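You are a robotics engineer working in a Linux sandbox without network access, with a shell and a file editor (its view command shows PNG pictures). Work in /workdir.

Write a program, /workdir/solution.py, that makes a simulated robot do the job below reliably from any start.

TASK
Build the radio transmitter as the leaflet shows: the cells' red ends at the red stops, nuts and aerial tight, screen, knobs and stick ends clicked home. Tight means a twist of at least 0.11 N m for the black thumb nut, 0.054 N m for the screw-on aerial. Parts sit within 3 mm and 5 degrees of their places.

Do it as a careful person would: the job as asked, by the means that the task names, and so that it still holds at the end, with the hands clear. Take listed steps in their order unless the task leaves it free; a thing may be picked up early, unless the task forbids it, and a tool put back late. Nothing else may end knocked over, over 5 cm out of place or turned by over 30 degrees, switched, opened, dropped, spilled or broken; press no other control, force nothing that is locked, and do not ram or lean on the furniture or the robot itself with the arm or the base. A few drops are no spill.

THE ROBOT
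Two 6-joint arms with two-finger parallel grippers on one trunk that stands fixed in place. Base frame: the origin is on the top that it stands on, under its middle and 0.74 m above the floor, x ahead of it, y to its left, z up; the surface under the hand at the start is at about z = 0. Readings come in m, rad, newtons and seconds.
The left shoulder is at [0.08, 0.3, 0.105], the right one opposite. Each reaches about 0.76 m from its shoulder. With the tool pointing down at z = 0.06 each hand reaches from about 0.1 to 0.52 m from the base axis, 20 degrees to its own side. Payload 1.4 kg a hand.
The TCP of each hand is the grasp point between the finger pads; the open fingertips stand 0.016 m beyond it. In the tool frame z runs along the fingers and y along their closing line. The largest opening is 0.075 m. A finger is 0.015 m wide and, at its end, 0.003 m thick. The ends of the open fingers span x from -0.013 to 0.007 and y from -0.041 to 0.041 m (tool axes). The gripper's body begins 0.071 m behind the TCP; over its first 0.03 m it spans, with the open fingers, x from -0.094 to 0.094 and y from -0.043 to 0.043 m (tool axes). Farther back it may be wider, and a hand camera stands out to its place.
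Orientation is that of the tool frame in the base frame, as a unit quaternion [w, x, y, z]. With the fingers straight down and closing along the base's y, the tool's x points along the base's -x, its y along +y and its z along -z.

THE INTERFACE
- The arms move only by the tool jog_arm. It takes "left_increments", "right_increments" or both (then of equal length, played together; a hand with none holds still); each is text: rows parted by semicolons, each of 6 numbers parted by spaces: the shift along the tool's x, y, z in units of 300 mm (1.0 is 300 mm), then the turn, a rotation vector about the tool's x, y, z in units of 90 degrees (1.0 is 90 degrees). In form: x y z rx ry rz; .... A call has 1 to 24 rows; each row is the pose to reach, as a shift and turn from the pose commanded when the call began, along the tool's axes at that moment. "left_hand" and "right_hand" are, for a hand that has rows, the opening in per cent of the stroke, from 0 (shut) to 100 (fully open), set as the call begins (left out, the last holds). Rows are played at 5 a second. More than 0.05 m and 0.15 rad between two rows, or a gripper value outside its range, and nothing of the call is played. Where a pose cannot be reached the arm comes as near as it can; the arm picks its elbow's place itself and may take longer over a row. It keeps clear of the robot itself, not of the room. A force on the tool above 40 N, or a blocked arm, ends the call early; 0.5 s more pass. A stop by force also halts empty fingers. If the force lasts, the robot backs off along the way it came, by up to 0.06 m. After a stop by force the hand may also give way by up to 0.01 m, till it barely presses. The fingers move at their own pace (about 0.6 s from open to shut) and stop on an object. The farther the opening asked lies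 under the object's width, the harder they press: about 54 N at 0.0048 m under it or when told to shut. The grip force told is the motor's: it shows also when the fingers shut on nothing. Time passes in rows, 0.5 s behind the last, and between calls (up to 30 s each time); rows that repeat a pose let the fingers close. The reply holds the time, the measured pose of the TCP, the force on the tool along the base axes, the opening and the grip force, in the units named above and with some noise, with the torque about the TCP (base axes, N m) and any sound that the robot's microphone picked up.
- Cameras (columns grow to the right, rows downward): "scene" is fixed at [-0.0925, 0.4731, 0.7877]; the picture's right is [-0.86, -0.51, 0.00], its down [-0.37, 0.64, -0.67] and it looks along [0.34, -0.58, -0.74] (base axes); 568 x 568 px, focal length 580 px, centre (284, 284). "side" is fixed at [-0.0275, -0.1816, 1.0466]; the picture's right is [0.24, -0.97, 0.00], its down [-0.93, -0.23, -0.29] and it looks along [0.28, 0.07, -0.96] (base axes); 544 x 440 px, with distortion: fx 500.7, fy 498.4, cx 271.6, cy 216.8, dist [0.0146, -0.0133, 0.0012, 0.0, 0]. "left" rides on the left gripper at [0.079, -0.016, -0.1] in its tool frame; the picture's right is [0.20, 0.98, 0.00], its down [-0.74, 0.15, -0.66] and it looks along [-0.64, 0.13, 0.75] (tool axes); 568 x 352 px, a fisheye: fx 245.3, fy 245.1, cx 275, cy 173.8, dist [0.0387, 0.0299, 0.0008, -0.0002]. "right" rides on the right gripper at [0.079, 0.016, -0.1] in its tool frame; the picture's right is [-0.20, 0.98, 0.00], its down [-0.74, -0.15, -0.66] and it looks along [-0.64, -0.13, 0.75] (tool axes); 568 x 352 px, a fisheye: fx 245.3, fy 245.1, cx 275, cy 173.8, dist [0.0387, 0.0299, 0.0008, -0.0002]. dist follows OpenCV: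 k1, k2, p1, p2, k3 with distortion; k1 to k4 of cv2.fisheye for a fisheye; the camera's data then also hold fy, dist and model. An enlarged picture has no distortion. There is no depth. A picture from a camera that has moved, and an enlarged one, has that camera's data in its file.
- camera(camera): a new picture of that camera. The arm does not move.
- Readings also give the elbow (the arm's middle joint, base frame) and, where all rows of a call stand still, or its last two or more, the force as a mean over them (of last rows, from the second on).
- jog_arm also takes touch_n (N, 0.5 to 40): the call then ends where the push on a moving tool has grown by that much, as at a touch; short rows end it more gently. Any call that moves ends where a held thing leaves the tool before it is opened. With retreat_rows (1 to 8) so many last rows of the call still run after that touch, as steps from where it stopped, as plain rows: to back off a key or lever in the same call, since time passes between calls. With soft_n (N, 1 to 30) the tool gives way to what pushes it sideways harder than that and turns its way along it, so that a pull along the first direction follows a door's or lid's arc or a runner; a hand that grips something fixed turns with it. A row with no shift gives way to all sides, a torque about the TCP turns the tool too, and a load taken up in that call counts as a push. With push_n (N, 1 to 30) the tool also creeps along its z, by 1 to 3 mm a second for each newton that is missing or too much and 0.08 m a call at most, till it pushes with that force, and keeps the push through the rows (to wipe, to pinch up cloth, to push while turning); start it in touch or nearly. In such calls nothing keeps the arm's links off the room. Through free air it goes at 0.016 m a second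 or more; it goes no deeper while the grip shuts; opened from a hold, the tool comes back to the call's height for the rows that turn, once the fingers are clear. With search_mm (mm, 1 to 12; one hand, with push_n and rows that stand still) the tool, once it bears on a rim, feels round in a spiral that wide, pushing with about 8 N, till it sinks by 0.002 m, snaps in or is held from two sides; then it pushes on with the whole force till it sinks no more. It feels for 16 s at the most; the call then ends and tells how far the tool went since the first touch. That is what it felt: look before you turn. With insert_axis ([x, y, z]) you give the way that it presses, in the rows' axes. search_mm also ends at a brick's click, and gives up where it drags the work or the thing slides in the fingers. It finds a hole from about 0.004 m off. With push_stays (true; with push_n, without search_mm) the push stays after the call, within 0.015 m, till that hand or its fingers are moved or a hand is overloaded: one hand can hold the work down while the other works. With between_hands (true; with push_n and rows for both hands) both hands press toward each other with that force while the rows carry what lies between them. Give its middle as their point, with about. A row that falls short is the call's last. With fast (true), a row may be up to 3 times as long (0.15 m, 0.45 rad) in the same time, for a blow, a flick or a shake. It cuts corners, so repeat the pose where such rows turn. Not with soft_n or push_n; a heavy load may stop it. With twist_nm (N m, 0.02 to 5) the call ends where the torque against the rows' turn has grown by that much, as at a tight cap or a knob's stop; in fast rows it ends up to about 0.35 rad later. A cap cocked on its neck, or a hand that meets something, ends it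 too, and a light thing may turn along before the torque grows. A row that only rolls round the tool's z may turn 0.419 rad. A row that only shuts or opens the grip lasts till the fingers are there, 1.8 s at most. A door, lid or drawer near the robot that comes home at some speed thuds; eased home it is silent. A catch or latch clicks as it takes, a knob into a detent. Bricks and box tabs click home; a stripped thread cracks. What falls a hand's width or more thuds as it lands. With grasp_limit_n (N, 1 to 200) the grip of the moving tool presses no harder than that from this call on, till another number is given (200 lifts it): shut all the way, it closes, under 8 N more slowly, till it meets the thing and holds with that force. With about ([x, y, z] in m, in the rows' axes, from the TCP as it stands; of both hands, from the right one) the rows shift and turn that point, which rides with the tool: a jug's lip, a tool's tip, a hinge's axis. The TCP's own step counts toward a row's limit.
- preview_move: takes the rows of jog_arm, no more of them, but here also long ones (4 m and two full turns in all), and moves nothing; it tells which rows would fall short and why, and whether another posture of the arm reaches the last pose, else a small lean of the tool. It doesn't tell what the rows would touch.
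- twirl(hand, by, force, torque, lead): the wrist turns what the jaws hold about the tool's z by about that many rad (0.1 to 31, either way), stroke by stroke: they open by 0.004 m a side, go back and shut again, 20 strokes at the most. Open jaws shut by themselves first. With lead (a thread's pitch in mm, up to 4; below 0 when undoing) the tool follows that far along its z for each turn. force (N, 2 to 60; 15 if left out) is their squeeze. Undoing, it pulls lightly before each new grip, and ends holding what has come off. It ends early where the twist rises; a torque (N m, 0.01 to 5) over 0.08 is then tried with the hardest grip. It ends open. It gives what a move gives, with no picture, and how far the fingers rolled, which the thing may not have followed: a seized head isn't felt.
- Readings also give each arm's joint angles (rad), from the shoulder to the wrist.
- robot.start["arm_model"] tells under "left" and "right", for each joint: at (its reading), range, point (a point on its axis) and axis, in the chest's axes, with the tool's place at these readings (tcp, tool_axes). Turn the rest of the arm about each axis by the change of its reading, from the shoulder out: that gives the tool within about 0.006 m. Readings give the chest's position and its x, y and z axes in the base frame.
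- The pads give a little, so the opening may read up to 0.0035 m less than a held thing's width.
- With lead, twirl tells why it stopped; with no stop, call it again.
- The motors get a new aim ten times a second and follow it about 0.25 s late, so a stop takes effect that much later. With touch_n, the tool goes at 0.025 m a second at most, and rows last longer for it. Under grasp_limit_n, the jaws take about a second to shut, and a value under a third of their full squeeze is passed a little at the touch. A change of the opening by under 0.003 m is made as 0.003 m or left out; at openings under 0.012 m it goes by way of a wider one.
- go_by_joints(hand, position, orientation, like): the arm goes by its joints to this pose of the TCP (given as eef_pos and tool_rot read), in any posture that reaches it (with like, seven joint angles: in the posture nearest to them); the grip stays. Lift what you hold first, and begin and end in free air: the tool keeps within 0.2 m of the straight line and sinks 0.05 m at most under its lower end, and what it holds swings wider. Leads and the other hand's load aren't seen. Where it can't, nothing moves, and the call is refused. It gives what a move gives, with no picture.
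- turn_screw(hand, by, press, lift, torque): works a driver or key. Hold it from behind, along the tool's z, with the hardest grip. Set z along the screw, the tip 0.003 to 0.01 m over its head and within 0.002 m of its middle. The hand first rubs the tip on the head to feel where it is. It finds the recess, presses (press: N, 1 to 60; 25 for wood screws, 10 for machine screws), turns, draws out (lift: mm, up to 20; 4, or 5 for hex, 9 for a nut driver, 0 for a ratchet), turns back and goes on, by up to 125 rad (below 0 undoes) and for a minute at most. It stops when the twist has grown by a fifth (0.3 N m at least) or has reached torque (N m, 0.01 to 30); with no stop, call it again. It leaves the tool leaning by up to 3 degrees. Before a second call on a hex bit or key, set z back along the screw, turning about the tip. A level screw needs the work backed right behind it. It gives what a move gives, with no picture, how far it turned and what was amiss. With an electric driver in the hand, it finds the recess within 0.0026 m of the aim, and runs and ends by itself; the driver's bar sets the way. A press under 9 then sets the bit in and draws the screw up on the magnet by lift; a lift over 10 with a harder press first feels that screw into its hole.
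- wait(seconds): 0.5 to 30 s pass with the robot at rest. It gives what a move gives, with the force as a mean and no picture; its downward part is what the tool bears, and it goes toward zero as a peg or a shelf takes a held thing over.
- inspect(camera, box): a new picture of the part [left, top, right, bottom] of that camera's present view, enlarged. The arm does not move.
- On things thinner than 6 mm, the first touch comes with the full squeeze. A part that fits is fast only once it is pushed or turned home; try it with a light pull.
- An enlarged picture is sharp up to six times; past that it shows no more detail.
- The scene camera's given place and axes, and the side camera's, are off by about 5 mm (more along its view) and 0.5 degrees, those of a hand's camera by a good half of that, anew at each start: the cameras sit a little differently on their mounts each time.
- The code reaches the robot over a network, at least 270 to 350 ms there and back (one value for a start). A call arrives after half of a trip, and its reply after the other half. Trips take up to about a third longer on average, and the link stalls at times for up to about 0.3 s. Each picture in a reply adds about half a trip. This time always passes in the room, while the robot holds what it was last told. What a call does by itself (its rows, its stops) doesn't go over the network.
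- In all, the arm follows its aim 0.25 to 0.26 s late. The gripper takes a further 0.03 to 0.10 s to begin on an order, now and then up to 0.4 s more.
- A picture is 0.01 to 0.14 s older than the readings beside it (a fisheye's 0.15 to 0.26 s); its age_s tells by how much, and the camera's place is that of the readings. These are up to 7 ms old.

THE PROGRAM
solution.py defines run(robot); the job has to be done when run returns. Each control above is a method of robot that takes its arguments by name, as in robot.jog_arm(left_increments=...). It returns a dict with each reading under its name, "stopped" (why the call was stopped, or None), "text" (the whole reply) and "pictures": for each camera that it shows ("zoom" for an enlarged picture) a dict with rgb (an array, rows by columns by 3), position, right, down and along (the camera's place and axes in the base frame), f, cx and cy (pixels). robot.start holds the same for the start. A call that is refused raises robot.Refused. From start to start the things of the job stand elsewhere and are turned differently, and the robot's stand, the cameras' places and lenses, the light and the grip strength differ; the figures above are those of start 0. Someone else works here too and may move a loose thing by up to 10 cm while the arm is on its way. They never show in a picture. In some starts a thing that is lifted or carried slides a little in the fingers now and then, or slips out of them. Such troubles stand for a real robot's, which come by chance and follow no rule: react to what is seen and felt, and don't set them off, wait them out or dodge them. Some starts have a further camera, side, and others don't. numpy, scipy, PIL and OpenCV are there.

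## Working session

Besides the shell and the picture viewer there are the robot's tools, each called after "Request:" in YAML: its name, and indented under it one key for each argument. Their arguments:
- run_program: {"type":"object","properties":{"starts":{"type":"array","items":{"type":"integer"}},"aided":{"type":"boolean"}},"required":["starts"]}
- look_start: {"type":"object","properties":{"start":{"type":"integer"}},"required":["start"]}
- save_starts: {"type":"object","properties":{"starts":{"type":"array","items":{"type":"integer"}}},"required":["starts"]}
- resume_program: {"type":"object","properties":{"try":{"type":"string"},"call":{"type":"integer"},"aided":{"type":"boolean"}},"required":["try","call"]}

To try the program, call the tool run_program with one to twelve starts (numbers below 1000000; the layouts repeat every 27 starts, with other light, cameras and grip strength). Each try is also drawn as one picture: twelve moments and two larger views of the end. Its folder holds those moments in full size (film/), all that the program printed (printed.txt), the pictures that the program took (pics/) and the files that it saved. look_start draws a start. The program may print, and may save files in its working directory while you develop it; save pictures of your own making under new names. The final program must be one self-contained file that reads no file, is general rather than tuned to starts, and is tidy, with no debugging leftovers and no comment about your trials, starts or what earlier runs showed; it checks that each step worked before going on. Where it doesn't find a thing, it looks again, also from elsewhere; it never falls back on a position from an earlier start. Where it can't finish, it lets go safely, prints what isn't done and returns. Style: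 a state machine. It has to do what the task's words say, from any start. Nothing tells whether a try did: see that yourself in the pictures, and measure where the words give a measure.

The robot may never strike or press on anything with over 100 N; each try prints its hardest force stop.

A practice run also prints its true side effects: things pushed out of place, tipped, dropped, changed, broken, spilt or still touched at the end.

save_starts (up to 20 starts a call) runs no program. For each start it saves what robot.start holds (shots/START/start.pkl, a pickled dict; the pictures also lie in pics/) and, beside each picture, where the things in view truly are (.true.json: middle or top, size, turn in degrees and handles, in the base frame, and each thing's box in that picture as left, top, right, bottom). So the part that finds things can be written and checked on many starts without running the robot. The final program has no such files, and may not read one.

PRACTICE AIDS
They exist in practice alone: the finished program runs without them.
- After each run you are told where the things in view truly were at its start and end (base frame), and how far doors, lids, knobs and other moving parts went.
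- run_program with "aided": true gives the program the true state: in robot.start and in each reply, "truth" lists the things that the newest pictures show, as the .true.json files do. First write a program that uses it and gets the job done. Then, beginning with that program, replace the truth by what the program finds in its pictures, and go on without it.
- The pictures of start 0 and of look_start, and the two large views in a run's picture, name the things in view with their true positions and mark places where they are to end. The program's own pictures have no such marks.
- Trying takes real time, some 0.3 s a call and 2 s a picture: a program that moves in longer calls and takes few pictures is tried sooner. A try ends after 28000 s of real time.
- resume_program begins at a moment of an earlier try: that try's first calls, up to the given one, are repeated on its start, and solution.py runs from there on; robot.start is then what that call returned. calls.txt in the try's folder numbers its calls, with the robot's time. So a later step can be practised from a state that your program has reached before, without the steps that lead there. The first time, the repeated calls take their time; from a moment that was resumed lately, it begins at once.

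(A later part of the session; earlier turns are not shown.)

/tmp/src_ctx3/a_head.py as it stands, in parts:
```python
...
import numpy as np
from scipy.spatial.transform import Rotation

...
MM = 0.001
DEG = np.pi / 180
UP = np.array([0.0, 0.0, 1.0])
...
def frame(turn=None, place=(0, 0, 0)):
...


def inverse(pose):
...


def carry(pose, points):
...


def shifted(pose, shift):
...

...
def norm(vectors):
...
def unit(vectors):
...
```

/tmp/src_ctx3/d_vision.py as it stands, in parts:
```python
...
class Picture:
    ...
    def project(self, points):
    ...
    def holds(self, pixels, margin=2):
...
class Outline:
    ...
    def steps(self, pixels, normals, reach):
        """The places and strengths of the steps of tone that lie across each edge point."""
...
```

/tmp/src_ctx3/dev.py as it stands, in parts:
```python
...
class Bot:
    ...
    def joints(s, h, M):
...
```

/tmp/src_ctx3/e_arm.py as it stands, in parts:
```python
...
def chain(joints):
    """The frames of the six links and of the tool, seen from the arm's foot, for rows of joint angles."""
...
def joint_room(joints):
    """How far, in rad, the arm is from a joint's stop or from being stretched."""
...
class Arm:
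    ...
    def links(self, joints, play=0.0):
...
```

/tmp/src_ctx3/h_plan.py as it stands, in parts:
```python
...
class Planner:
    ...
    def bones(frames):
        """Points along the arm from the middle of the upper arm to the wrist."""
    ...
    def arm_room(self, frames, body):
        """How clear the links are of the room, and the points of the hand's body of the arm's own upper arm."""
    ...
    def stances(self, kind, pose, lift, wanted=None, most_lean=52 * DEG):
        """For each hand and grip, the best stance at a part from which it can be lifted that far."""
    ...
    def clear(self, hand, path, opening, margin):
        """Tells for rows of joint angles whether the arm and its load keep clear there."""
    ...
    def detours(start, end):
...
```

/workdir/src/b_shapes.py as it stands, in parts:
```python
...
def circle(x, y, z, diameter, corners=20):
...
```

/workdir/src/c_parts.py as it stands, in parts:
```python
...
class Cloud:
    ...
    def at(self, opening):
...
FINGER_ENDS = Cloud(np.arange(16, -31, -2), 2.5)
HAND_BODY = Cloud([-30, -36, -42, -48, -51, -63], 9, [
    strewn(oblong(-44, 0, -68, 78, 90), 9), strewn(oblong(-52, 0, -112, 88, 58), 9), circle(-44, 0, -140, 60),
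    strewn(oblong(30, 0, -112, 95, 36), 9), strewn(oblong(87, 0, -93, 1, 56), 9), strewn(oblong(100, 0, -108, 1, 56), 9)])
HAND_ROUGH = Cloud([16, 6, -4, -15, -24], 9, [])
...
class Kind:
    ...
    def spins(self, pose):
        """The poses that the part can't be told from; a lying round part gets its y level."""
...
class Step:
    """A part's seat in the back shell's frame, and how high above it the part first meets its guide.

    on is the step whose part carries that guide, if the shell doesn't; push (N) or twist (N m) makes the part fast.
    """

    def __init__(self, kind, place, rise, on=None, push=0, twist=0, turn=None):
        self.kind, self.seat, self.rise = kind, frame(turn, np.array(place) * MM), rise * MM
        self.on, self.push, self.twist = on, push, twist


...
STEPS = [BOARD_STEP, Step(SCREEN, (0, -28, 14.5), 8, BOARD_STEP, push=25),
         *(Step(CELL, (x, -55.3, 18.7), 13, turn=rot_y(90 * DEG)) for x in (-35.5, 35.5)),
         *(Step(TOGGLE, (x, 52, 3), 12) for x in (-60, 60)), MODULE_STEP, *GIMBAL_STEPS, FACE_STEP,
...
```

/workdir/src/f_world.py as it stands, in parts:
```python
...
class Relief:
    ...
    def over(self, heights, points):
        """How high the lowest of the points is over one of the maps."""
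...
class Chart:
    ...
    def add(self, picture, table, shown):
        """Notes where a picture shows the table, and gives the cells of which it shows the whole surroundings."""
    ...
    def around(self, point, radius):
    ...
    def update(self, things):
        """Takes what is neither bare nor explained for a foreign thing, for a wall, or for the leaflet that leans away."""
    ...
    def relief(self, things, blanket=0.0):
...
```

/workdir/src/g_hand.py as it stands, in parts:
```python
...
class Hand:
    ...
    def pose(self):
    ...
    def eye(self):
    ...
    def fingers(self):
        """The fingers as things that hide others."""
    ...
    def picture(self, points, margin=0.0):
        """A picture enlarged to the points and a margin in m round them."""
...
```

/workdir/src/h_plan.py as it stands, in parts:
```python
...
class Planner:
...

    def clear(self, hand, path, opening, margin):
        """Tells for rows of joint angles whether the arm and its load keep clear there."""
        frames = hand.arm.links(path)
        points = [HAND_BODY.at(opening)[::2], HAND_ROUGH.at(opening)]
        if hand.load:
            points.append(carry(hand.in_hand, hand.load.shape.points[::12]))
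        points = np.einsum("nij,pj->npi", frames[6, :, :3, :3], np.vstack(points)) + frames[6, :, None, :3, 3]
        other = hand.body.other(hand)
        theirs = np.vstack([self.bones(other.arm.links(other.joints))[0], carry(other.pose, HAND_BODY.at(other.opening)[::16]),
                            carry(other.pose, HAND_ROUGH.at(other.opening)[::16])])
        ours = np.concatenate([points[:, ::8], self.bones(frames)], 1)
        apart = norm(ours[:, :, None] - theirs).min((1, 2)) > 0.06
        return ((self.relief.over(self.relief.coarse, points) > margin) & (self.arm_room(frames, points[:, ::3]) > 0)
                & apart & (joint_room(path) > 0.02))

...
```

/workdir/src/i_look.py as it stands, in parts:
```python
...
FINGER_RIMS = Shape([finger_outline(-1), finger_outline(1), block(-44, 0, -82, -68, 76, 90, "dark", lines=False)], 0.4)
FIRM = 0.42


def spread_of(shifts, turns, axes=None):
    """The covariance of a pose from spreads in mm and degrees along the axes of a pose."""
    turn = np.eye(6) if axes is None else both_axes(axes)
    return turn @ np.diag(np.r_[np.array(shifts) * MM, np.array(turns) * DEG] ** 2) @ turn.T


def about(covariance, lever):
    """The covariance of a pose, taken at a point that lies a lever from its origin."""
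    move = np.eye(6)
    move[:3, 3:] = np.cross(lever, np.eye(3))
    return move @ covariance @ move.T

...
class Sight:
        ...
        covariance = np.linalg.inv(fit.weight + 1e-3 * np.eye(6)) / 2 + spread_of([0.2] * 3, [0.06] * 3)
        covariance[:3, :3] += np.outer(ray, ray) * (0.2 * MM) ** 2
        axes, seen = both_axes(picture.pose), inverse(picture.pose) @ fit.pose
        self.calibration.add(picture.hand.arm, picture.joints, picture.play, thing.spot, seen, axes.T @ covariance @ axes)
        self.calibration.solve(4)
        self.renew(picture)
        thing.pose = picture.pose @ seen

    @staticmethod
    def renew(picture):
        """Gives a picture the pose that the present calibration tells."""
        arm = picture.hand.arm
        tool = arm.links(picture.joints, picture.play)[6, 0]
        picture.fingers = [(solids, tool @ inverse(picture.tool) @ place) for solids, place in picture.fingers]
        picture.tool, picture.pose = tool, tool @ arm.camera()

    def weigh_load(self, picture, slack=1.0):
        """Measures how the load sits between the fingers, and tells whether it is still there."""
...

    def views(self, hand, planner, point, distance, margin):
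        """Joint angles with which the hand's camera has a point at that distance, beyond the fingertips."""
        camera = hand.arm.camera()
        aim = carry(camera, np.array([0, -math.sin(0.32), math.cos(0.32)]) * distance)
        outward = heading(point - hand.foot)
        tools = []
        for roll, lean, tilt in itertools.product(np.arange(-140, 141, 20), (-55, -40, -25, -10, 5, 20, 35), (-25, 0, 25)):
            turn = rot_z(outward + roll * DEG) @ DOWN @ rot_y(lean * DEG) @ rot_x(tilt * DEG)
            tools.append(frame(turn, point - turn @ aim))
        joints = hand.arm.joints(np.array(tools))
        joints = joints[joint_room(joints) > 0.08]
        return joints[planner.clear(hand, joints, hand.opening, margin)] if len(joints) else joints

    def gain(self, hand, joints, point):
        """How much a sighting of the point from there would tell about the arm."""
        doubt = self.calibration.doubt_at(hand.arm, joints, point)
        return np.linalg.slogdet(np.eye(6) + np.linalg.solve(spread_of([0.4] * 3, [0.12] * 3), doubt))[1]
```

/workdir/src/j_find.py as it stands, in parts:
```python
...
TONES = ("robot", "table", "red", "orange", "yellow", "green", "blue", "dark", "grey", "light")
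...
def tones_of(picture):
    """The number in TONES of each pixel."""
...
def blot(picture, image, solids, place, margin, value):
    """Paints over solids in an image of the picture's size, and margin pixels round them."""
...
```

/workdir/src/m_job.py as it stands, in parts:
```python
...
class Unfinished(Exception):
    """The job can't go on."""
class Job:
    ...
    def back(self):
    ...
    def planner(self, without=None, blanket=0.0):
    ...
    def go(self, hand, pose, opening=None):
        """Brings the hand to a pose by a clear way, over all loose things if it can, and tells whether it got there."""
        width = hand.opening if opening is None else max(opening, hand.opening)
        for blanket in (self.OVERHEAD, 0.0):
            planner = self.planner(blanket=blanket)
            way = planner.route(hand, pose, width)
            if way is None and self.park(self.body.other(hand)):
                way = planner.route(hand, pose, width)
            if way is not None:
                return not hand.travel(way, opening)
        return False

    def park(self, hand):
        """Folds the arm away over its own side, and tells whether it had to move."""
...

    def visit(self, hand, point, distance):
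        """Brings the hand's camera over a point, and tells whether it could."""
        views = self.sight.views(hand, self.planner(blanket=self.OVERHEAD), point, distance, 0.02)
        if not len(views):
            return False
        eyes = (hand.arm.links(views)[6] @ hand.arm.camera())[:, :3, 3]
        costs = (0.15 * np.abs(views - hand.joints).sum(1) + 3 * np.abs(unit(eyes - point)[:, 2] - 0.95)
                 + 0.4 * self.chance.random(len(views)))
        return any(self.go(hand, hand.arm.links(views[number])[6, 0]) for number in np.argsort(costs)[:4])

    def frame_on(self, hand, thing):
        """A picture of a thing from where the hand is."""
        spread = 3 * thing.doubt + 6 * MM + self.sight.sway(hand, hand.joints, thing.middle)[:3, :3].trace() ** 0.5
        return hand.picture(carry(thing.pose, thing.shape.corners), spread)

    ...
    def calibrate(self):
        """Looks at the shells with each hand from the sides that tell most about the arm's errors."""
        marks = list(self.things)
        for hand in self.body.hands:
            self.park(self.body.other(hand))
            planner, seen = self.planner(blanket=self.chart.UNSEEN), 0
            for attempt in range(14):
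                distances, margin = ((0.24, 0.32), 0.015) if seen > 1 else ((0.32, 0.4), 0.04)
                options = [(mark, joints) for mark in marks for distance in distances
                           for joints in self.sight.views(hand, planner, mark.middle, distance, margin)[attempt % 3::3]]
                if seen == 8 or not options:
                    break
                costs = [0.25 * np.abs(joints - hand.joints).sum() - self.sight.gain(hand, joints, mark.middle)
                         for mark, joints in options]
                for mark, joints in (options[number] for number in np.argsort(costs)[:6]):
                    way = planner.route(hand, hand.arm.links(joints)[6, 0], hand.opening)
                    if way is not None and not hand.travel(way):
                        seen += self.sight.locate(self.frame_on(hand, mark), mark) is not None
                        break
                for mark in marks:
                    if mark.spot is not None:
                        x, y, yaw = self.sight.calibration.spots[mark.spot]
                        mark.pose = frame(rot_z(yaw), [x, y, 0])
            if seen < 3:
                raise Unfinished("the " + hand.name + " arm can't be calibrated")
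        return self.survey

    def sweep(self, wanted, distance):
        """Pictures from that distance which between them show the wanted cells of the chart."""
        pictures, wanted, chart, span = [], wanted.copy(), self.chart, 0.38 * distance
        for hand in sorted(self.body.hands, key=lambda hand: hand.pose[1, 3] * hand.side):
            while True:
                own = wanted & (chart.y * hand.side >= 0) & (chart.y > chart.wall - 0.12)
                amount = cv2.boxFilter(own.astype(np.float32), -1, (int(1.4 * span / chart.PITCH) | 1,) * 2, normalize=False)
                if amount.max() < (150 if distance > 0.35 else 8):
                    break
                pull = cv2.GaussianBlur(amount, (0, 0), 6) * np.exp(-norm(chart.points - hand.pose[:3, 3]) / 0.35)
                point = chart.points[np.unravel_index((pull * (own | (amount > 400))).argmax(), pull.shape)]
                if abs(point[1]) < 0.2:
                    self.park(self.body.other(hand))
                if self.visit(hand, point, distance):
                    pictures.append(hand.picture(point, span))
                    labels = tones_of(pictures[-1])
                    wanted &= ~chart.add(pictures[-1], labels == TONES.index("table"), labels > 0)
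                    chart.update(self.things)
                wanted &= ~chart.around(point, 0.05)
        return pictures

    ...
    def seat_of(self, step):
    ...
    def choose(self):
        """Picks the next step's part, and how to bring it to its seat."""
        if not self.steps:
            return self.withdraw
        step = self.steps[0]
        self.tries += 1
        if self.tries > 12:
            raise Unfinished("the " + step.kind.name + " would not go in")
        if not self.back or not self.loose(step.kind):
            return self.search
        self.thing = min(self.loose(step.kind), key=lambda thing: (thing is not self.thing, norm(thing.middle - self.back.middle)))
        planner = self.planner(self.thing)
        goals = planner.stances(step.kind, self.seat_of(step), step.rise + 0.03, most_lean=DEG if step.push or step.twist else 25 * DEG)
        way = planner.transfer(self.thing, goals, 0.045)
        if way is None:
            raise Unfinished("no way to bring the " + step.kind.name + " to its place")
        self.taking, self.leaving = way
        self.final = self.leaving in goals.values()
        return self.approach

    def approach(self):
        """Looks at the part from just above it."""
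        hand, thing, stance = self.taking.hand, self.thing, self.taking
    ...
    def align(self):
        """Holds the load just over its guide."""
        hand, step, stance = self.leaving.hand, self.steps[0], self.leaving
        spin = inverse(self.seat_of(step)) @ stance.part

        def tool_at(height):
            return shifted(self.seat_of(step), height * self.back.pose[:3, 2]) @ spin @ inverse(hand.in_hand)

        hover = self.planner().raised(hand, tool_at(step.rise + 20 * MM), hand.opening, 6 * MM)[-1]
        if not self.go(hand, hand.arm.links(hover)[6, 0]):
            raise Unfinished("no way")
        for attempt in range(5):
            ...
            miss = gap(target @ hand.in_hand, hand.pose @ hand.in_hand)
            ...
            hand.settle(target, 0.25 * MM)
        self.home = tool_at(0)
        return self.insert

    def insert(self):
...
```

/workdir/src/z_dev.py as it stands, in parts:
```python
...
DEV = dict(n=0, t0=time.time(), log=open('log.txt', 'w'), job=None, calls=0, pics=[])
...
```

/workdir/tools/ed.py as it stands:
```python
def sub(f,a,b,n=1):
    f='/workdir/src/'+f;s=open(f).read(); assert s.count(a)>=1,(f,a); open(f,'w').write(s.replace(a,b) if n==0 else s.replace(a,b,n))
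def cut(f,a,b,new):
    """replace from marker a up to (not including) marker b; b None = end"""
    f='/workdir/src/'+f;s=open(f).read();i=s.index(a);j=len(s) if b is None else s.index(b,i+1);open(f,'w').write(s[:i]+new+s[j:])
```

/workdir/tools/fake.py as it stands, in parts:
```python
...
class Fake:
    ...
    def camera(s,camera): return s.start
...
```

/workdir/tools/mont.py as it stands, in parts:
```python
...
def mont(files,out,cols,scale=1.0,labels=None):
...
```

```bash
cd /workdir; PYTHONPATH=tools python - <<'E'
from ed import *
cut('m_job.py','        pictures, wanted, chart, span =','        return pictures','''        pictures, chart, span = [], self.chart, 0.38 * distance
        chances = 2 * wanted
        for hand in sorted(self.body.hands, key=lambda hand: hand.pose[1, 3] * hand.side):
            while True:
                own = (chances > 0) & (chart.y * hand.side >= 0) & (chart.y > chart.wall - 0.12)
                amount = cv2.boxFilter(own.astype(np.float32), -1, (int(1.3 * span / chart.PITCH) | 1,) * 2, normalize=False)
                worthwhile = amount >= (200 if distance > 0.35 else 8)
                if not worthwhile.any():
                    break
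                pull = worthwhile * cv2.GaussianBlur(amount, (0, 0), 6) * np.exp(-norm(chart.points - hand.pose[:3, 3]) / 0.5)
                point = chart.points[np.unravel_index(pull.argmax(), pull.shape)]
                if abs(point[1]) < 0.2:
                    self.park(self.body.other(hand))
                if self.visit(hand, point, distance):
                    pictures.append(hand.picture(point, span))
                    labels = tones_of(pictures[-1])
                    chances[chart.add(pictures[-1], labels == TONES.index("table"), labels > 0)] = 0
                    chart.update(self.things)
                chances -= chart.around(point, span)
''')
cut('h_plan.py','    def clear(self','    @staticmethod\n    def detours','''    def leeway(self, hand, path, opening, margin):
        """How much room the arm and its load have to spare at rows of joint angles; below zero it isn't enough."""
        frames = hand.arm.links(path)
        points = [HAND_BODY.at(opening)[::2], HAND_ROUGH.at(opening)]
        if hand.load:
            points.append(carry(hand.in_hand, hand.load.shape.points[::12]))
        points = np.vstack(points) @ frames[6, :, :3, :3].transpose(0, 2, 1) + frames[6, :, None, :3, 3]
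        other = hand.body.other(hand)
        theirs = np.vstack([self.bones(other.arm.links(other.joints))[0], carry(other.pose, HAND_BODY.at(other.opening)[::16]),
                            carry(other.pose, HAND_ROUGH.at(other.opening)[::16])])
        apart = cKDTree(theirs).query(np.concatenate([points[:, ::8], self.bones(frames)], 1), distance_upper_bound=0.1)[0].min(1)
        return np.min([self.relief.over(self.relief.coarse, points) - margin, self.arm_room(frames, points[:, ::3]),
                       apart - 0.06, 0.2 * (joint_room(path) - 0.02)], 0)

    def raised(self, hand, pose, opening, margin):
        """The joint angles on the way straight up from a pose till the hand is clear, or as clear as it gets."""
        path = hand.arm.joints(np.array([shifted(pose, height * UP) for height in np.arange(0, 0.13, 0.01)]))
        path = path[:max(np.logical_and.accumulate(joint_room(path) > 0.03).sum(), 1)]
        return list(path[:np.minimum(self.leeway(hand, path, opening, margin), 0).argmax() + 1])

    def passable(self, hand, path, opening, margin):
        """Whether a path is clear, once it has left a tight place in which it may begin."""
        leeway = np.minimum(self.leeway(hand, path, opening, margin), 0)
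        return leeway[-1] == 0 and (leeway >= np.maximum.accumulate(leeway) - 2 * MM).all()

    def route(self, hand, pose, opening):
        """Waypoints from where the hand is to a pose: up, across by the joints, and down."""
        for margin in (0.02, 0.01, 4 * MM):
            up, down = self.raised(hand, hand.pose, opening, margin), self.raised(hand, pose, opening, margin)[::-1]
            start, end = up[-1], down[0]
            for via in self.detours(start, end) if self.passable(hand, end[None], opening, margin) else ():
                corners = [start] + via + [end]
                path = np.vstack([np.linspace(a, b, int(np.abs(b - a).sum() / 0.06) + 2) for a, b in zip(corners, corners[1:])])
                if all(self.passable(hand, part, opening, margin) for part in (np.vstack([path[::5], end]), path)):
                    return up[2:-1:2] + up[1:][-1:] + via + down[:-1:2] + down[-1:]
        return None

''')
sub('a_head.py','from scipy.spatial.transform','from scipy.spatial import cKDTree\nfrom scipy.spatial.transform')
sub('i_look.py','joints[planner.clear(hand, joints, hand.opening, margin)]','joints[planner.leeway(hand, joints, hand.opening, margin) >= 0]')
E
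tools/build.sh src/z_dev.py; export OMP_NUM_THREADS=1 OPENBLAS_NUM_THREADS=1; time (timeout 200 python tools/fake.py 0 & timeout 200 python tools/fake.py 13; wait); for s in 0 13; do grep -E '^.{12}(==|sweep|plan|end)' /tmp/fake/$s/log.txt | grep -vE '== (appr|grasp|align|insert|fasten|check|set_down|choose)' | sed 's/array//g; s/np.float64//g' | cut -c1-200 | head -40; done
```

```text
2119 solution.py
Not done: no way to bring the cell to its place
Not done: no way to bring the cell to its place
   0    0.0 == wake board real 0 cpu 1
   8    3.6 == calibrate board real 0 cpu 2
  43   64.4 == survey board real 2 cpu 3
  90  136.8 sweep [19, 20, 21, 22, 23, 24, 25, 26, 27, 28, 29, 30, 31, 32, 33, 34, 35, 36, 37, 38, 39, 40] wall -0.606
  90  136.8 plan board [0.47 0.2  0.02] 10 0.7s [('left', -38, 12, 26, 0.21, ([0.47, 0.2 , 0.  ])), ('left', -38, 12, 26, 0.21, ([0.4 , 0.36, 0.  ]))]
 105  160.0 plan board [0.4  0.36 0.02] 10 0.0s [('left', 0, 12, 26, 0.01, ([ 0.4 ,  0.36, -0.  ])), ('left', 0, 12, 26, 0.08, ([0.16, 0.1 , 0.01]))]
 123  182.0 plan screen [ 0.35 -0.17  0.01] 4 0.0s [('right', 0, 24, 38, 0.07, ([ 0.35, -0.17,  0.  ])), ('right', 0, 24, 38, 0.68, ([0.16, 0.1 , 0.01]))]
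 144  210.0 plan cell [ 0.3  -0.18  0.01] 0 0.5s None
 144  210.0 end real 7 cpu 8
   0    0.0 == wake board real 0 cpu 1
   8    3.6 == calibrate board real 0 cpu 2
  43   60.0 == survey board real 2 cpu 3
  87  125.2 sweep [19, 20, 21, 22, 23, 24, 25, 26, 27, 28, 29, 30, 31, 32, 33, 34, 35, 36, 37, 38, 39] wall -0.718
  87  125.2 plan board [0.27 0.12 0.02] 9 0.0s [('left', 0, 12, 26, 0.01, ([0.27, 0.12, 0.  ])), ('left', 0, 12, 26, 0.76, ([ 0.19, -0.13,  0.01]))]
 106  154.0 plan screen [ 0.46 -0.23  0.01] 4 0.0s [('right', 0, 56, 70, 0.38, ([ 0.46, -0.23,  0.  ])), ('right', 0, 56, 70, 0.92, ([ 0.19, -0.13,  0.01]))]
 128  188.6 plan cell [ 0.24 -0.32  0.01] 0 0.5s None
 128  188.6 end real 6 cpu 7
real	0m8.075s
user	0m14.987s
sys	0m0.439s
```

```bash
cd /workdir; PYTHONPATH=tools python - <<'E'
from ed import *
sub('c_parts.py','''    on is the step whose part carries that guide, if the shell doesn't; push (N) or twist (N m) makes the part fast.
''','''    on is the step whose part carries that guide, if the shell doesn't; push (N) or twist (N m) makes the part fast;
    short is how far above the seat the fingers have to let it go.
''')
sub('c_parts.py','twist=0, turn=None):','twist=0, short=0, turn=None):')
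sub('c_parts.py','self.on, self.push, self.twist = on, push, twist','self.on, self.push, self.twist, self.short = on, push, twist, short * MM')
sub('c_parts.py','13, turn=rot_y','13, short=2, turn=rot_y')
sub('m_job.py','''        goals = planner.stances(step.kind, self.seat_of(step), step.rise + 0.03, most_lean=DEG if step.push or step.twist else 25 * DEG)
''','''        goals = planner.stances(step.kind, shifted(self.seat_of(step), step.short * UP), step.rise + 0.03,
                                most_lean=DEG if step.push or step.twist else 25 * DEG)
''')
sub('m_job.py','spin = inverse(self.seat_of(step)) @ stance.part','spin = frame(self.seat_of(step)[:3, :3].T @ stance.part[:3, :3])')
sub('m_job.py','self.home = tool_at(0)','self.home = tool_at(step.short)')
E
tools/build.sh src/z_dev.py; export OMP_NUM_THREADS=1 OPENBLAS_NUM_THREADS=1; cat > tools/fakeall.sh <<'E'
cd /workdir; export OMP_NUM_THREADS=1 OPENBLAS_NUM_THREADS=1
for s in "$@"; do echo $s; done | xargs -P2 -I{} sh -c 'echo {} $(timeout 200 python tools/fake.py {} | tail -n 3) plans $(grep -c " plan " /tmp/fake/{}/log.txt) $(tail -n1 /tmp/fake/{}/log.txt)'
E
time bash tools/fakeall.sh $(seq 0 26)
```

```text
2121 solution.py
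1 Not done: no way to bring the board to its place plans 1 75 111.8 end real 5 cpu 7
0 Not done: no way to bring the cell to its place plans 4 144 210.0 end real 7 cpu 8
2 Not done: no way to bring the cell to its place plans 3 131 202.8 end real 6 cpu 7
3 Not done: no way to bring the cell to its place plans 3 119 160.2 end real 6 cpu 7
4 Not done: no way to bring the cell to its place plans 4 137 207.2 end real 7 cpu 8
5 Not done: no way to bring the cell to its place plans 4 135 199.2 end real 7 cpu 8
6 Not done: no way to bring the cell to its place plans 3 125 194.6 end real 6 cpu 7
7 Not done: no way to bring the cell to its place plans 3 125 186.2 end real 6 cpu 7
8 Not done: no way to bring the screen to its place plans 2 101 145.8 end real 5 cpu 7
9 Not done: no way to bring the cell to its place plans 3 117 168.4 end real 5 cpu 6
10 Not done: no way to bring the cell to its place plans 3 119 170.4 end real 6 cpu 7
11 Not done: no way to bring the cell to its place plans 3 123 190.0 end real 8 cpu 9
12 Not done: no way to bring the cell to its place plans 3 121 178.0 end real 5 cpu 6
14 Not done: the left arm can't be calibrated plans 0 10 7.4 end real 0 cpu 2
13 Not done: no way to bring the cell to its place plans 3 128 188.6 end real 6 cpu 7
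15 Not done: no way to bring the cell to its place plans 3 119 171.6 end real 5 cpu 7
16 Not done: no way to bring the cell to its place plans 5 151 225.4 end real 7 cpu 8
17 Not done: no way to bring the board to its place plans 1 86 121.0 end real 6 cpu 7
18 Not done: no way to bring the cell to its place plans 3 123 182.6 end real 7 cpu 9
19 Not done: no way to bring the cell to its place plans 3 119 170.2 end real 6 cpu 7
20 Not done: no way to bring the cell to its place plans 4 145 211.2 end real 7 cpu 8
21 Not done: no way to bring the screen to its place plans 3 110 158.0 end real 6 cpu 8
22 Not done: no way to bring the board to its place plans 1 73 99.8 end real 5 cpu 6
23 Not done: no way to bring the board to its place plans 1 83 119.4 end real 6 cpu 7
24 Not done: no way to bring the cell to its place plans 4 136 196.2 end real 6 cpu 8
25 Not done: no way to bring the cell to its place plans 4 145 208.8 end real 7 cpu 8
26 Not done: no way to bring the cell to its place plans 4 136 202.6 end real 7 cpu 8
real	1m42.721s
user	3m13.317s
sys	0m4.266s
```

```bash
cd /workdir; cat >> tools/fake.py <<'E'
if len(sys.argv)>2:
    j=DEV['job'];st=j.steps[0];P=j.planner(j.thing);k=st.kind
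    for tag,pose in(('seat',shifted(j.seat_of(st),st.short*UP)),('here',j.thing.pose)):
        print(tag,pose[:3,3],len(P.stances(k,pose,.045)))
        for h in j.body.hands:
            for g in k.grips:
                for part in k.spins(pose)[::1 if len(k.spins(pose))<9 else 3]:
                    t=part@g.pose;q=h.arm.joints(t)
                    if -t[2,2]<(.9 if tag=='seat' else .6) or joint_room(q)<0: continue
                    op=g.width+.004;b=carry(t,HAND_BODY.at(op));e=carry(t,np.vstack([FINGER_ENDS.at(x) for x in(g.width,op+MM)]))
                    print(h.name[0],g.lean,round(g.width*1e3),'room %.2f %.2f fine %.1f body %.0f arm %.0f'%(joint_room(q),joint_room(h.arm.joints(shifted(t,.045*UP))),1e3*P.relief.over(P.relief.fine,e),1e3*P.relief.over(P.relief.coarse,b),1e3*P.arm_room(h.arm.links(q),b[None])[0]),end='; ')
        print()
E
export OMP_NUM_THREADS=1 OPENBLAS_NUM_THREADS=1; for s in 3 8 1 22; do python tools/fake.py $s x | cut -c1-1300; done
```

```text
Not done: no way to bring the cell to its place
seat [0.15 0.13 0.02] 0
l -90 18 room 0.57 0.37 fine -51.8 body -6 arm 49; l -70 18 room 0.37 0.19 fine -53.6 body -23 arm 53; l 110 18 room 0.24 0.24 fine -53.6 body -23 arm 30; l -110 18 room 0.56 0.52 fine -53.7 body -11 arm 41; r 90 18 room 0.13 -0.16 fine -51.8 body -6 arm 64; r 70 18 room 0.54 0.47 fine -53.7 body -11 arm 90; 
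here [ 0.16 -0.09  0.01] 4
l 90 18 room 0.43 0.26 fine -18.5 body -15 arm 77; l -90 18 room 0.44 0.28 fine 9.5 body -3 arm 99; l 70 18 room 0.44 0.27 fine 7.6 body -6 arm 99; l -70 18 room 0.44 0.28 fine 7.7 body 39 arm 93; l 110 18 room 0.35 0.19 fine -40.7 body -31 arm -747; l -110 18 room 0.36 0.20 fine 7.6 body -20 arm 81; l 52 18 room 0.34 0.20 fine 6.4 body 21 arm 95; l -52 18 room 0.37 0.22 fine 6.5 body 7 arm 64; l 128 18 room 0.20 0.06 fine -54.1 body -63 arm -785; l -128 18 room 0.18 0.06 fine 6.4 body -28 arm 66; r -90 18 room 0.61 0.43 fine 9.5 body -3 arm 79; r -70 18 room 0.36 0.19 fine 7.7 body 39 arm 79; r 110 18 room 0.09 0.09 fine -40.7 body -31 arm 51; r -110 18 room 0.65 0.62 fine 7.6 body -20 arm 70; r -52 18 room 0.12 -0.03 fine 6.5 body 7 arm 64; r 128 18 room 0.32 0.33 fine -54.1 body -63 arm 12; r -128 18 room 0.47 0.62 fine 6.4 body -28 arm 66; 
Not done: no way to bring the screen to its place
seat [0.25 0.13 0.01] 11
l 0 24 room 0.55 0.37 fine 8.5 body 35 arm 109; l 20 24 room 0.49 0.31 fine 5.6 body 7 arm 83; l -20 24 room 0.51 0.36 fine 6.8 body 26 arm 115; l 0 24 room 0.55 0.37 fine 8.5 body 20 arm 91; l 20 24 room 0.55 0.37 fine 6.5 body -14 arm 65; l -20 24 room 0.31 0.29 fine 5.4 body 45 arm 115; l 0 56 room 0.54 0.36 fine 4.2 body 19 arm 74; l 20 56 room 0.20 0.03 fine 2.6 body 34 arm 74; l -20 56 room 0.72 0.69 fine 2.6 body 23 arm 49; r -20 24 room 0.41 0.33 fine 6.8 body 26 arm 91; r 0 56 room 0.19 0.04 fine 4.2 body 19 arm 80; r 20 56 room 0.31 0.29 fine 2.6 body 34 arm 86; r 0 56 room 0.06 -0.24 fine 4.2 body 19 arm 57; r -20 56 room 0.30 0.16 fine 3.4 body 25 arm 81; 
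here [0.45 0.13 0.  ] 0
l 0 24 room 0.27 0.09 fine -31.0 body -218 arm -100; l -20 24 room 0.60 0.53 fine 7.4 body -95 arm 105; l -38 24 room 0.80 0.75 fine 6.7 body -4 arm 115; l 0 56 room 0.37 0.20 fine 9.0 body -58 arm 89; l 20 56 room 0.15 -0.02 fine 7.4 body -49 arm 70; l -20 56 room 0.50 0.35 fine -39.7 body -67 arm 65; l -38 56 room 0.55 0.43 fine -48.6 body -87 arm 87; l 0 56 room 0.29 0.27 fine -39.0 body -74 arm 97; l 20 56 room 0.43 0.40 fine -50.6 body -95 arm 71; l -20 56 room 0.13 0.06 fine -25.6 body -60 arm 89; l 38 56 room 0.55 0.47 fine -66.5 body -107 arm 59; l 40 56 room 0.56 0.48 fine -68.3 body -109 arm 54; r -38 24 room 0.00 -0.10 fine 6.7 body -4 arm 38; r 20 24 room 0.01 -0.10 fine 7.4 body 10 arm 39; r 38 24 room 0.02 0.02 fine 6.7 body -10 arm 31; r -38 56 room 0.27 0.18 fine -13.6 body -46 arm 69; 
Not done: no way to bring the board to its place
seat [0.26 0.05 0.01] 9
l 0 12 room 0.51 0.34 fine 10.5 body 12 arm 101; l 20 12 room 0.16 0.00 fine 6.0 body -21 arm 58; l -20 12 room 0.81 0.65 fine 9.1 body 28 arm 89; l 20 31 room 0.08 0.08 fine -33.7 body -24 arm 58; l 0 31 room 0.52 0.35 fine 12.5 body 42 arm 111; l 20 31 room 0.22 0.06 fine 10.8 body 34 arm 95; l -20 31 room 0.78 0.60 fine 12.1 body 18 arm 89; r 0 12 room 0.31 0.14 fine 10.5 body 27 arm 83; r -20 12 room 0.62 0.55 fine 9.1 body 20 arm 89; r 0 31 room 0.06 0.06 fine -12.5 body -9 arm 83; r 20 31 room 0.19 0.19 fine -33.7 body -24 arm 58; r 0 31 room 0.36 0.19 fine 12.5 body 42 arm 92; r 20 31 room 0.02 -0.17 fine 10.8 body 34 arm 66; r -20 31 room 0.57 0.45 fine 12.1 body 18 arm 89; 
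here [0.13 0.16 0.  ] 0
l 0 12 room 0.53 0.38 fine -67.0 body -21 arm 46; l 20 12 room 0.53 0.32 fine -66.2 body -37 arm 46; l -20 12 room 0.51 0.34 fine -66.6 body -25 arm 42; l 38 12 room 0.42 0.23 fine -66.5 body -67 arm 7; l -38 12 room 0.10 0.10 fine -67.8 body -32 arm 43; l 0 12 room 0.50 0.35 fine -67.0 body -21 arm 43; l 20 12 room 0.51 0.35 fine -67.0 body -37 arm 45; l -20 12 room 0.19 0.18 fine -65.8 body -25 arm 42; l 38 12 room 0.52 0.30 fine -67.7 body -67 arm 7; l 0 31 room 0.62 0.42 fine -63.0 body -21 arm -10; l 20 31 room 0.40 0.21 fine -63.7 body -37 arm 22; l -20 31 room 0.39 0.56 fine -53.8 body -73 arm -35; l 38 31 room 0.18 0.02 fine -65.8 body -67 arm 7; l -38 31 room 0.19 0.37 fine -55.5 body -112 arm -17; l 38 31 room 0.00 0.00 fine -65.2 body -147 arm -32; r 0 12 room 0.20 -0.02 fine -67.0 body -21 arm 65; r -20 12 room 0.39 0.31 fine -66.6 body -25 arm 76; r -38 12 room 0.50 0.44 fine -67.8 body -32 arm -736; r 0 12 room 0.11 0.10 fine -67.0 body -21 arm 70; r 20 12 room 0.22 0.22 fine -67.0 body -37 arm -779; r 38 12 room 0.30 0.30 fine -67.7 body -67 arm -809; r 0 31 room 0.06 -0.19 fine -57.0 body -21 arm 48; r -20 31 room 0.47 0.40 fine -54.4 body -25 arm 76; r -38 31 room 0.69 0.64 fine -61.6 body -32 arm 62; 
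Not done: no way to bring the board to its place
seat [0.32 0.13 0.01] 8
l 0 12 room 0.54 0.37 fine 8.5 body 27 arm 101; l 20 12 room 0.26 0.10 fine 4.6 body -0 arm 76; l -20 12 room 0.77 0.59 fine 9.1 body 29 arm 119; l 20 12 room 0.14 0.14 fine 3.8 body -0 arm 76; l 0 31 room 0.53 0.36 fine 6.5 body 42 arm 112; l 20 31 room 0.18 0.02 fine 2.5 body 29 arm 94; l -20 31 room 0.84 0.67 fine 12.1 body 44 arm 119; r -20 12 room 0.27 0.16 fine 9.1 body 29 arm 75; r -20 31 room 0.24 0.11 fine 12.1 body 39 arm 72; 
here [0.18 0.52 0.  ] 0
l 0 12 room 0.63 0.45 fine -67.0 body -21 arm 69; l 20 12 room 0.28 0.12 fine -67.8 body -37 arm 46; l -20 12 room 0.64 0.76 fine -67.4 body -25 arm 40; l -38 12 room 0.34 0.49 fine -67.8 body -32 arm 43; l 0 31 room 0.64 0.45 fine 3.0 body -21 arm 70; l 20 31 room 0.55 0.37 fine -37.0 body -37 arm 46; l -20 31 room 0.56 0.45 fine -54.4 body -25 arm 76; l 38 31 room 0.40 0.24 fine -54.9 body -54 arm 55; l -38 31 room 0.28 0.28 fine -60.1 body -32 arm 62; l 0 31 room 0.52 0.45 fine -61.0 body -21 arm 70; l 20 31 room 0.65 0.46 fine -63.7 body -37 arm 46; l -20 31 room 0.25 0.25 fine -51.3 body -13 arm 76; l 38 31 room 0.59 0.40 fine -65.8 body -67 arm 7; 
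```

```bash
cd /workdir/tools; python -c "
from lib import *
mont([cv2.imread(sorted(glob.glob(f'/tmp/fake/{s}/chart*.png'))[-1])[:250,:,::-1] for s in (3,1,22,17,23,21)],'/workdir/view/a.png',3,1)"; grep -c travel /tmp/fake/1/log.txt; grep -A14 '== survey' /tmp/fake/1/log.txt | cut -c1-90; cat /tmp/fake/14/log.txt | cut -c1-150
```

```text
35
  44   71.4 == survey board real 2 cpu 3
  45   73.4    travel right 1 q [ 0.9   0.11  1.52  1.33  0.52 -1.06] left [ 0. -0. -0. -0
  47   75.4    travel right 1 q [ 0.67 -0.27  1.9   1.41  0.6  -1.78] left [-0.  0. -0. -0
  49   77.6    travel right 1 q [ 0.27  0.05  1.76  1.08  0.7  -1.43] left [ 0.  0.  0. -0
  51   79.4    travel right 1 q [ 0.57  0.16  1.64  1.04  0.67 -1.5 ] left [-0.  0. -0. -0
  53   81.6    travel right 1 q [ 0.33 -0.23  2.    1.4   0.74 -1.02] left [ 0.  0. -0.  0
  55   84.2    travel right 1 q [ 1.25 -0.06  1.69  1.39  0.53 -0.96] left [ 0. -0. -0. -0
  57   89.4    travel left 1 q [ 0.46 -0.86  2.1   1.4   0.19 -1.96] left [ 0. -0.  0. -0.
  59   93.2    travel right 1 q [-0.1 -0.1  1.6  1.4  0.  -0.5] left [ 0. -0.  0.  0. -0. 
  60   95.0    travel left 1 q [ 0.3  -0.45  2.15  0.93  0.54 -1.87] left [ 0. -0. -0.  0.
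  62   96.8    travel left 1 q [ 0.52  0.04  1.59  1.09  0.35 -1.63] left [ 0. -0. -0.  0.
  64   98.8    travel left 1 q [ 1.04 -0.26  1.84  1.17  0.38 -1.54] left [ 0. -0.  0.  0.
  66  101.8    travel left 1 q [-0.14  0.2   1.41  1.1   0.35 -1.66] left [-0. -0. -0.  0.
  68  104.0    travel left 1 q [ 0.45  0.31  1.43  1.08  0.67 -1.54] left [-0.  0.  0. -0.
  70  106.2    travel left 1 q [ 0.95  0.33  1.38  1.08  0.66 -1.55] left [-0. -0.  0.  0.
   0    0.0 == wake board real 0 cpu 1
   3    1.8    travel left 2 q [ 0.1  -0.1   1.6   1.4   0.   -0.01] left [ 0. -0. -0. -0.  0.  0.]
   4    1.8 trim left 0.8 [0. 0. 0. 0. 0. 0.]
   5    3.6    travel right 2 q [-0.1  -0.1   1.6   1.4  -0.    0.01] left [-0.  0. -0. -0. -0.  0.]
   6    3.6 trim right 0.8 [0. 0. 0. 0. 0. 0.]
   8    3.6 == calibrate board real 0 cpu 1
   9    7.4    travel left 1 q [ 0.21 -0.82  2.08  1.45  0.03 -1.71] left [ 0.  0. -0. -0.  0. -0.]
  10    7.4  pic 3 locate face shell True 0.8 moved [-0.  0.  0. -0.  0. -0.] z 0.0 tilt 0.00
  10    7.4 end real 0 cpu 2
```

View /workdir/view/a.png

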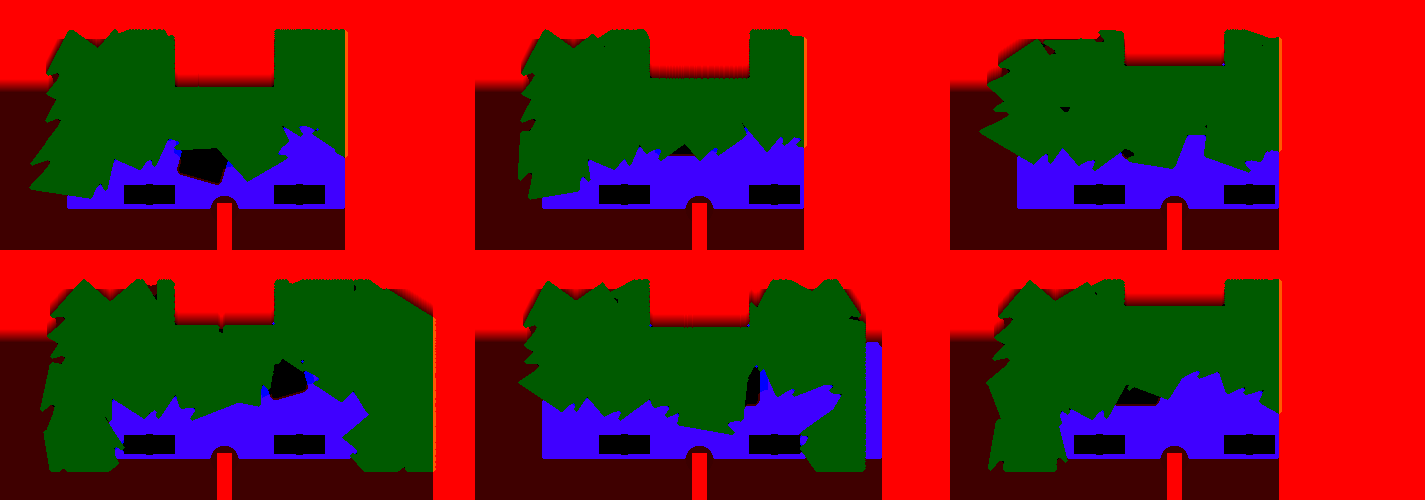

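```bash
cd /workdir; PYTHONPATH=tools python - <<'E'
from ed import *
cut('i_look.py','    def views(','    def gain','''    def views(self, hand, planner, point, span, distance, margin=0.02):
        """Clear postures in which the hand's camera shows the span round a point from about that distance, and their costs."""
        cameras = POSTURE_TOOLS @ hand.arm.camera()
        eyes = cameras[:, :3, 3] + hand.foot
        costs = 4 * np.abs(np.log(norm(eyes - point) / distance)) + 3 * np.abs(unit(eyes - point)[:, 2] - 0.93)
        near = np.flatnonzero(costs < 2)
        targets = point + np.vstack([circle(0, 0, 0, 2 * span / MM, 10), circle(0, 0, 0, span / MM, 6), np.zeros((3, 3))])
        rays = targets - eyes[near, None]
        hand.lens.pose = hand.eye
        free = np.ones(hand.lens.size[::-1], np.uint8)
        for solids, place in hand.fingers():
            blot(hand.lens, free, solids, place, 3, 0)
        free[int(0.8 * len(free)):] = 0
        hand.lens.pose = np.eye(4)
        pixels = hand.lens.project(rays @ cameras[near, :3, :3])
        u, v = np.moveaxis(np.clip(pixels, 0, hand.lens.size - 1).astype(int), 2, 0)
        shown = hand.lens.holds(pixels, 8) & (free[v, u] > 0)
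        for bone in (hand.foot * [1, 1, 0.4], hand.foot, POSTURE_ARMS[near] + hand.foot):
            shown &= norm(np.cross(unit(rays), (bone - eyes[near])[:, None])) > 0.055
        costs = costs[near] + 5 * (1 - shown.mean(1)) + 0.1 * np.abs(POSTURES[near] - hand.joints).sum(1)
        best = np.argsort(costs)[:120]
        best = best[planner.leeway(hand, POSTURES[near[best]], hand.opening, margin) >= 0] if len(best) else best
        return POSTURES[near[best]], costs[best]

''')
sub('i_look.py','''FIRM = 0.42

''','''FIRM = 0.42


def looking_postures():
    """Joint angles, spread by chance, that hold the tool over the table and pointing more or less down."""
    joints = np.random.default_rng(0).uniform([-1.9, -0.55, 0.6, -0.3, -0.9, -1.95], [1.9, 1.1, 2.6, 1.43, 0.9, 1.95], (120000, 6))
    tools = np.vstack([chain(rows)[6] for rows in np.split(joints, 12)])
    return joints[(tools[:, 2, 2] < -0.35) & (np.abs(tools[:, 2, 3] - 0.09) < 0.12)]


POSTURES = looking_postures()
POSTURE_TOOLS, POSTURE_ARMS = chain(POSTURES)[6], carry_all(chain(POSTURES)[1])

''')
sub('i_look.py','carry_all(chain(POSTURES)[1])','chain(POSTURES)[1, :, :3] @ [0, 0, 0.08, 1]')
cut('m_job.py','    def visit(','    def frame_on','''    def visit(self, hand, point, span, distance):
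        """Brings the hand's camera over a point, and tells whether it could."""
        views, costs = self.sight.views(hand, self.planner(blanket=self.OVERHEAD), point, span, distance)
        order = np.argsort(costs + 0.5 * self.chance.random(len(costs)))
        return any(self.go(hand, hand.arm.links(views[number])[6, 0]) for number in order[:4])

''')
sub('m_job.py','self.visit(hand, point, distance)','self.visit(hand, point, span, distance)')
cut('m_job.py','            for attempt in range(14)','                    way = planner.route','''            for _ in range(14):
                if seen == 8:
                    break
                distances, margin = ((0.22, 0.32), 0.015) if seen > 1 else ((0.36,), 0.04)
                options = [(cost - self.sight.gain(hand, joints, mark.middle), mark, joints)
                           for mark in marks for distance in distances
                           for joints, cost in zip(*self.sight.views(hand, planner, mark.middle, 0.1, distance, margin))]
                for _, mark, joints in sorted(options, key=lambda option: option[0] + self.chance.random())[:6]:
''')
sub('m_job.py','''        if way is None:
            raise Unfinished("no way to bring the " + step.kind.name + " to its place")
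''','''        if way is None:
            if self.tries > 6:
                raise Unfinished("no way to bring the " + step.kind.name + " to its place")
            nearby = self.chart.around(self.thing.middle, 0.16) | self.chart.around(self.back.middle, 0.22)
            self.sweep(nearby & self.chart.puzzling, 0.25)
            self.tries += 2
            return self.choose
''')
E
tools/build.sh src/z_dev.py; python -c "
import time;t=time.time()
import os;os.chdir('/tmp');import sys;sys.path.insert(0,'/workdir');import solution as S;print(len(S.POSTURES),time.time()-t)"; time bash tools/fakeall.sh $(seq 0 26); cd tools;  python -c "
from lib import *
mont([cv2.imread(sorted(glob.glob(f'/tmp/fake/{s}/chart*.png'))[0])[:250,:,::-1] for s in (3,1,22,17,23,21)],'/workdir/view/a.png',3,.8)"
```

```text
2143 solution.py
29153 1.4874136447906494
1 Not done: no way to bring the cell to its place plans 5 157 247.6 end real 15 cpu 16
0 Not done: no way to bring the cell to its place plans 6 175 251.8 end real 17 cpu 18
2 Not done: no way to bring the cell to its place plans 5 163 238.8 end real 15 cpu 17
3 Not done: no way to bring the cell to its place plans 5 172 252.4 end real 16 cpu 17
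4 Not done: no way to bring the cell to its place plans 6 191 294.6 end real 15 cpu 16
5 Not done: no way to bring the cell to its place plans 6 168 255.4 end real 15 cpu 16
6 Not done: no way to bring the cell to its place plans 5 164 256.6 end real 14 cpu 15
7 Not done: no way to bring the cell to its place plans 7 186 278.2 end real 14 cpu 15
9 Not done: no way to bring the cell to its place plans 5 148 227.4 end real 13 cpu 14
8 Not done: no way to bring the screen to its place plans 4 139 217.2 end real 15 cpu 16
10 Not done: no way to bring the cell to its place plans 5 163 245.2 end real 13 cpu 15
11 Not done: no way to bring the cell to its place plans 5 157 241.6 end real 14 cpu 15
12 Not done: no way to bring the cell to its place plans 5 159 233.0 end real 13 cpu 14
13 Not done: no way to bring the cell to its place plans 5 180 267.8 end real 15 cpu 16
14 Not done: no way to bring the cell to its place plans 5 160 237.4 end real 14 cpu 15
15 Not done: no way to bring the cell to its place plans 5 169 247.2 end real 14 cpu 15
16 Not done: no way to bring the cell to its place plans 7 185 278.0 end real 15 cpu 16
17 Not done: no way to bring the cell to its place plans 5 171 246.4 end real 14 cpu 15
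18 Not done: no way to bring the cell to its place plans 5 176 273.8 end real 14 cpu 15
19 Not done: no way to bring the cell to its place plans 5 172 253.2 end real 14 cpu 15
20 Not done: no way plans 1 134 192.0 end real 12 cpu 14
21 Not done: no way to bring the cell to its place plans 5 160 236.4 end real 13 cpu 14
22 Not done: no way to bring the cell to its place plans 6 172 250.6 end real 14 cpu 15
23 Not done: no way to bring the cell to its place plans 5 174 274.4 end real 14 cpu 16
24 Not done: no way to bring the cell to its place plans 6 179 267.4 end real 14 cpu 15
25 Not done: no way to bring the cell to its place plans 6 177 270.4 end real 14 cpu 15
26 Not done: no way to bring the cell to its place plans 6 186 270.6 end real 14 cpu 16
real	3m38.407s
user	6m52.416s
sys	0m6.418s
```

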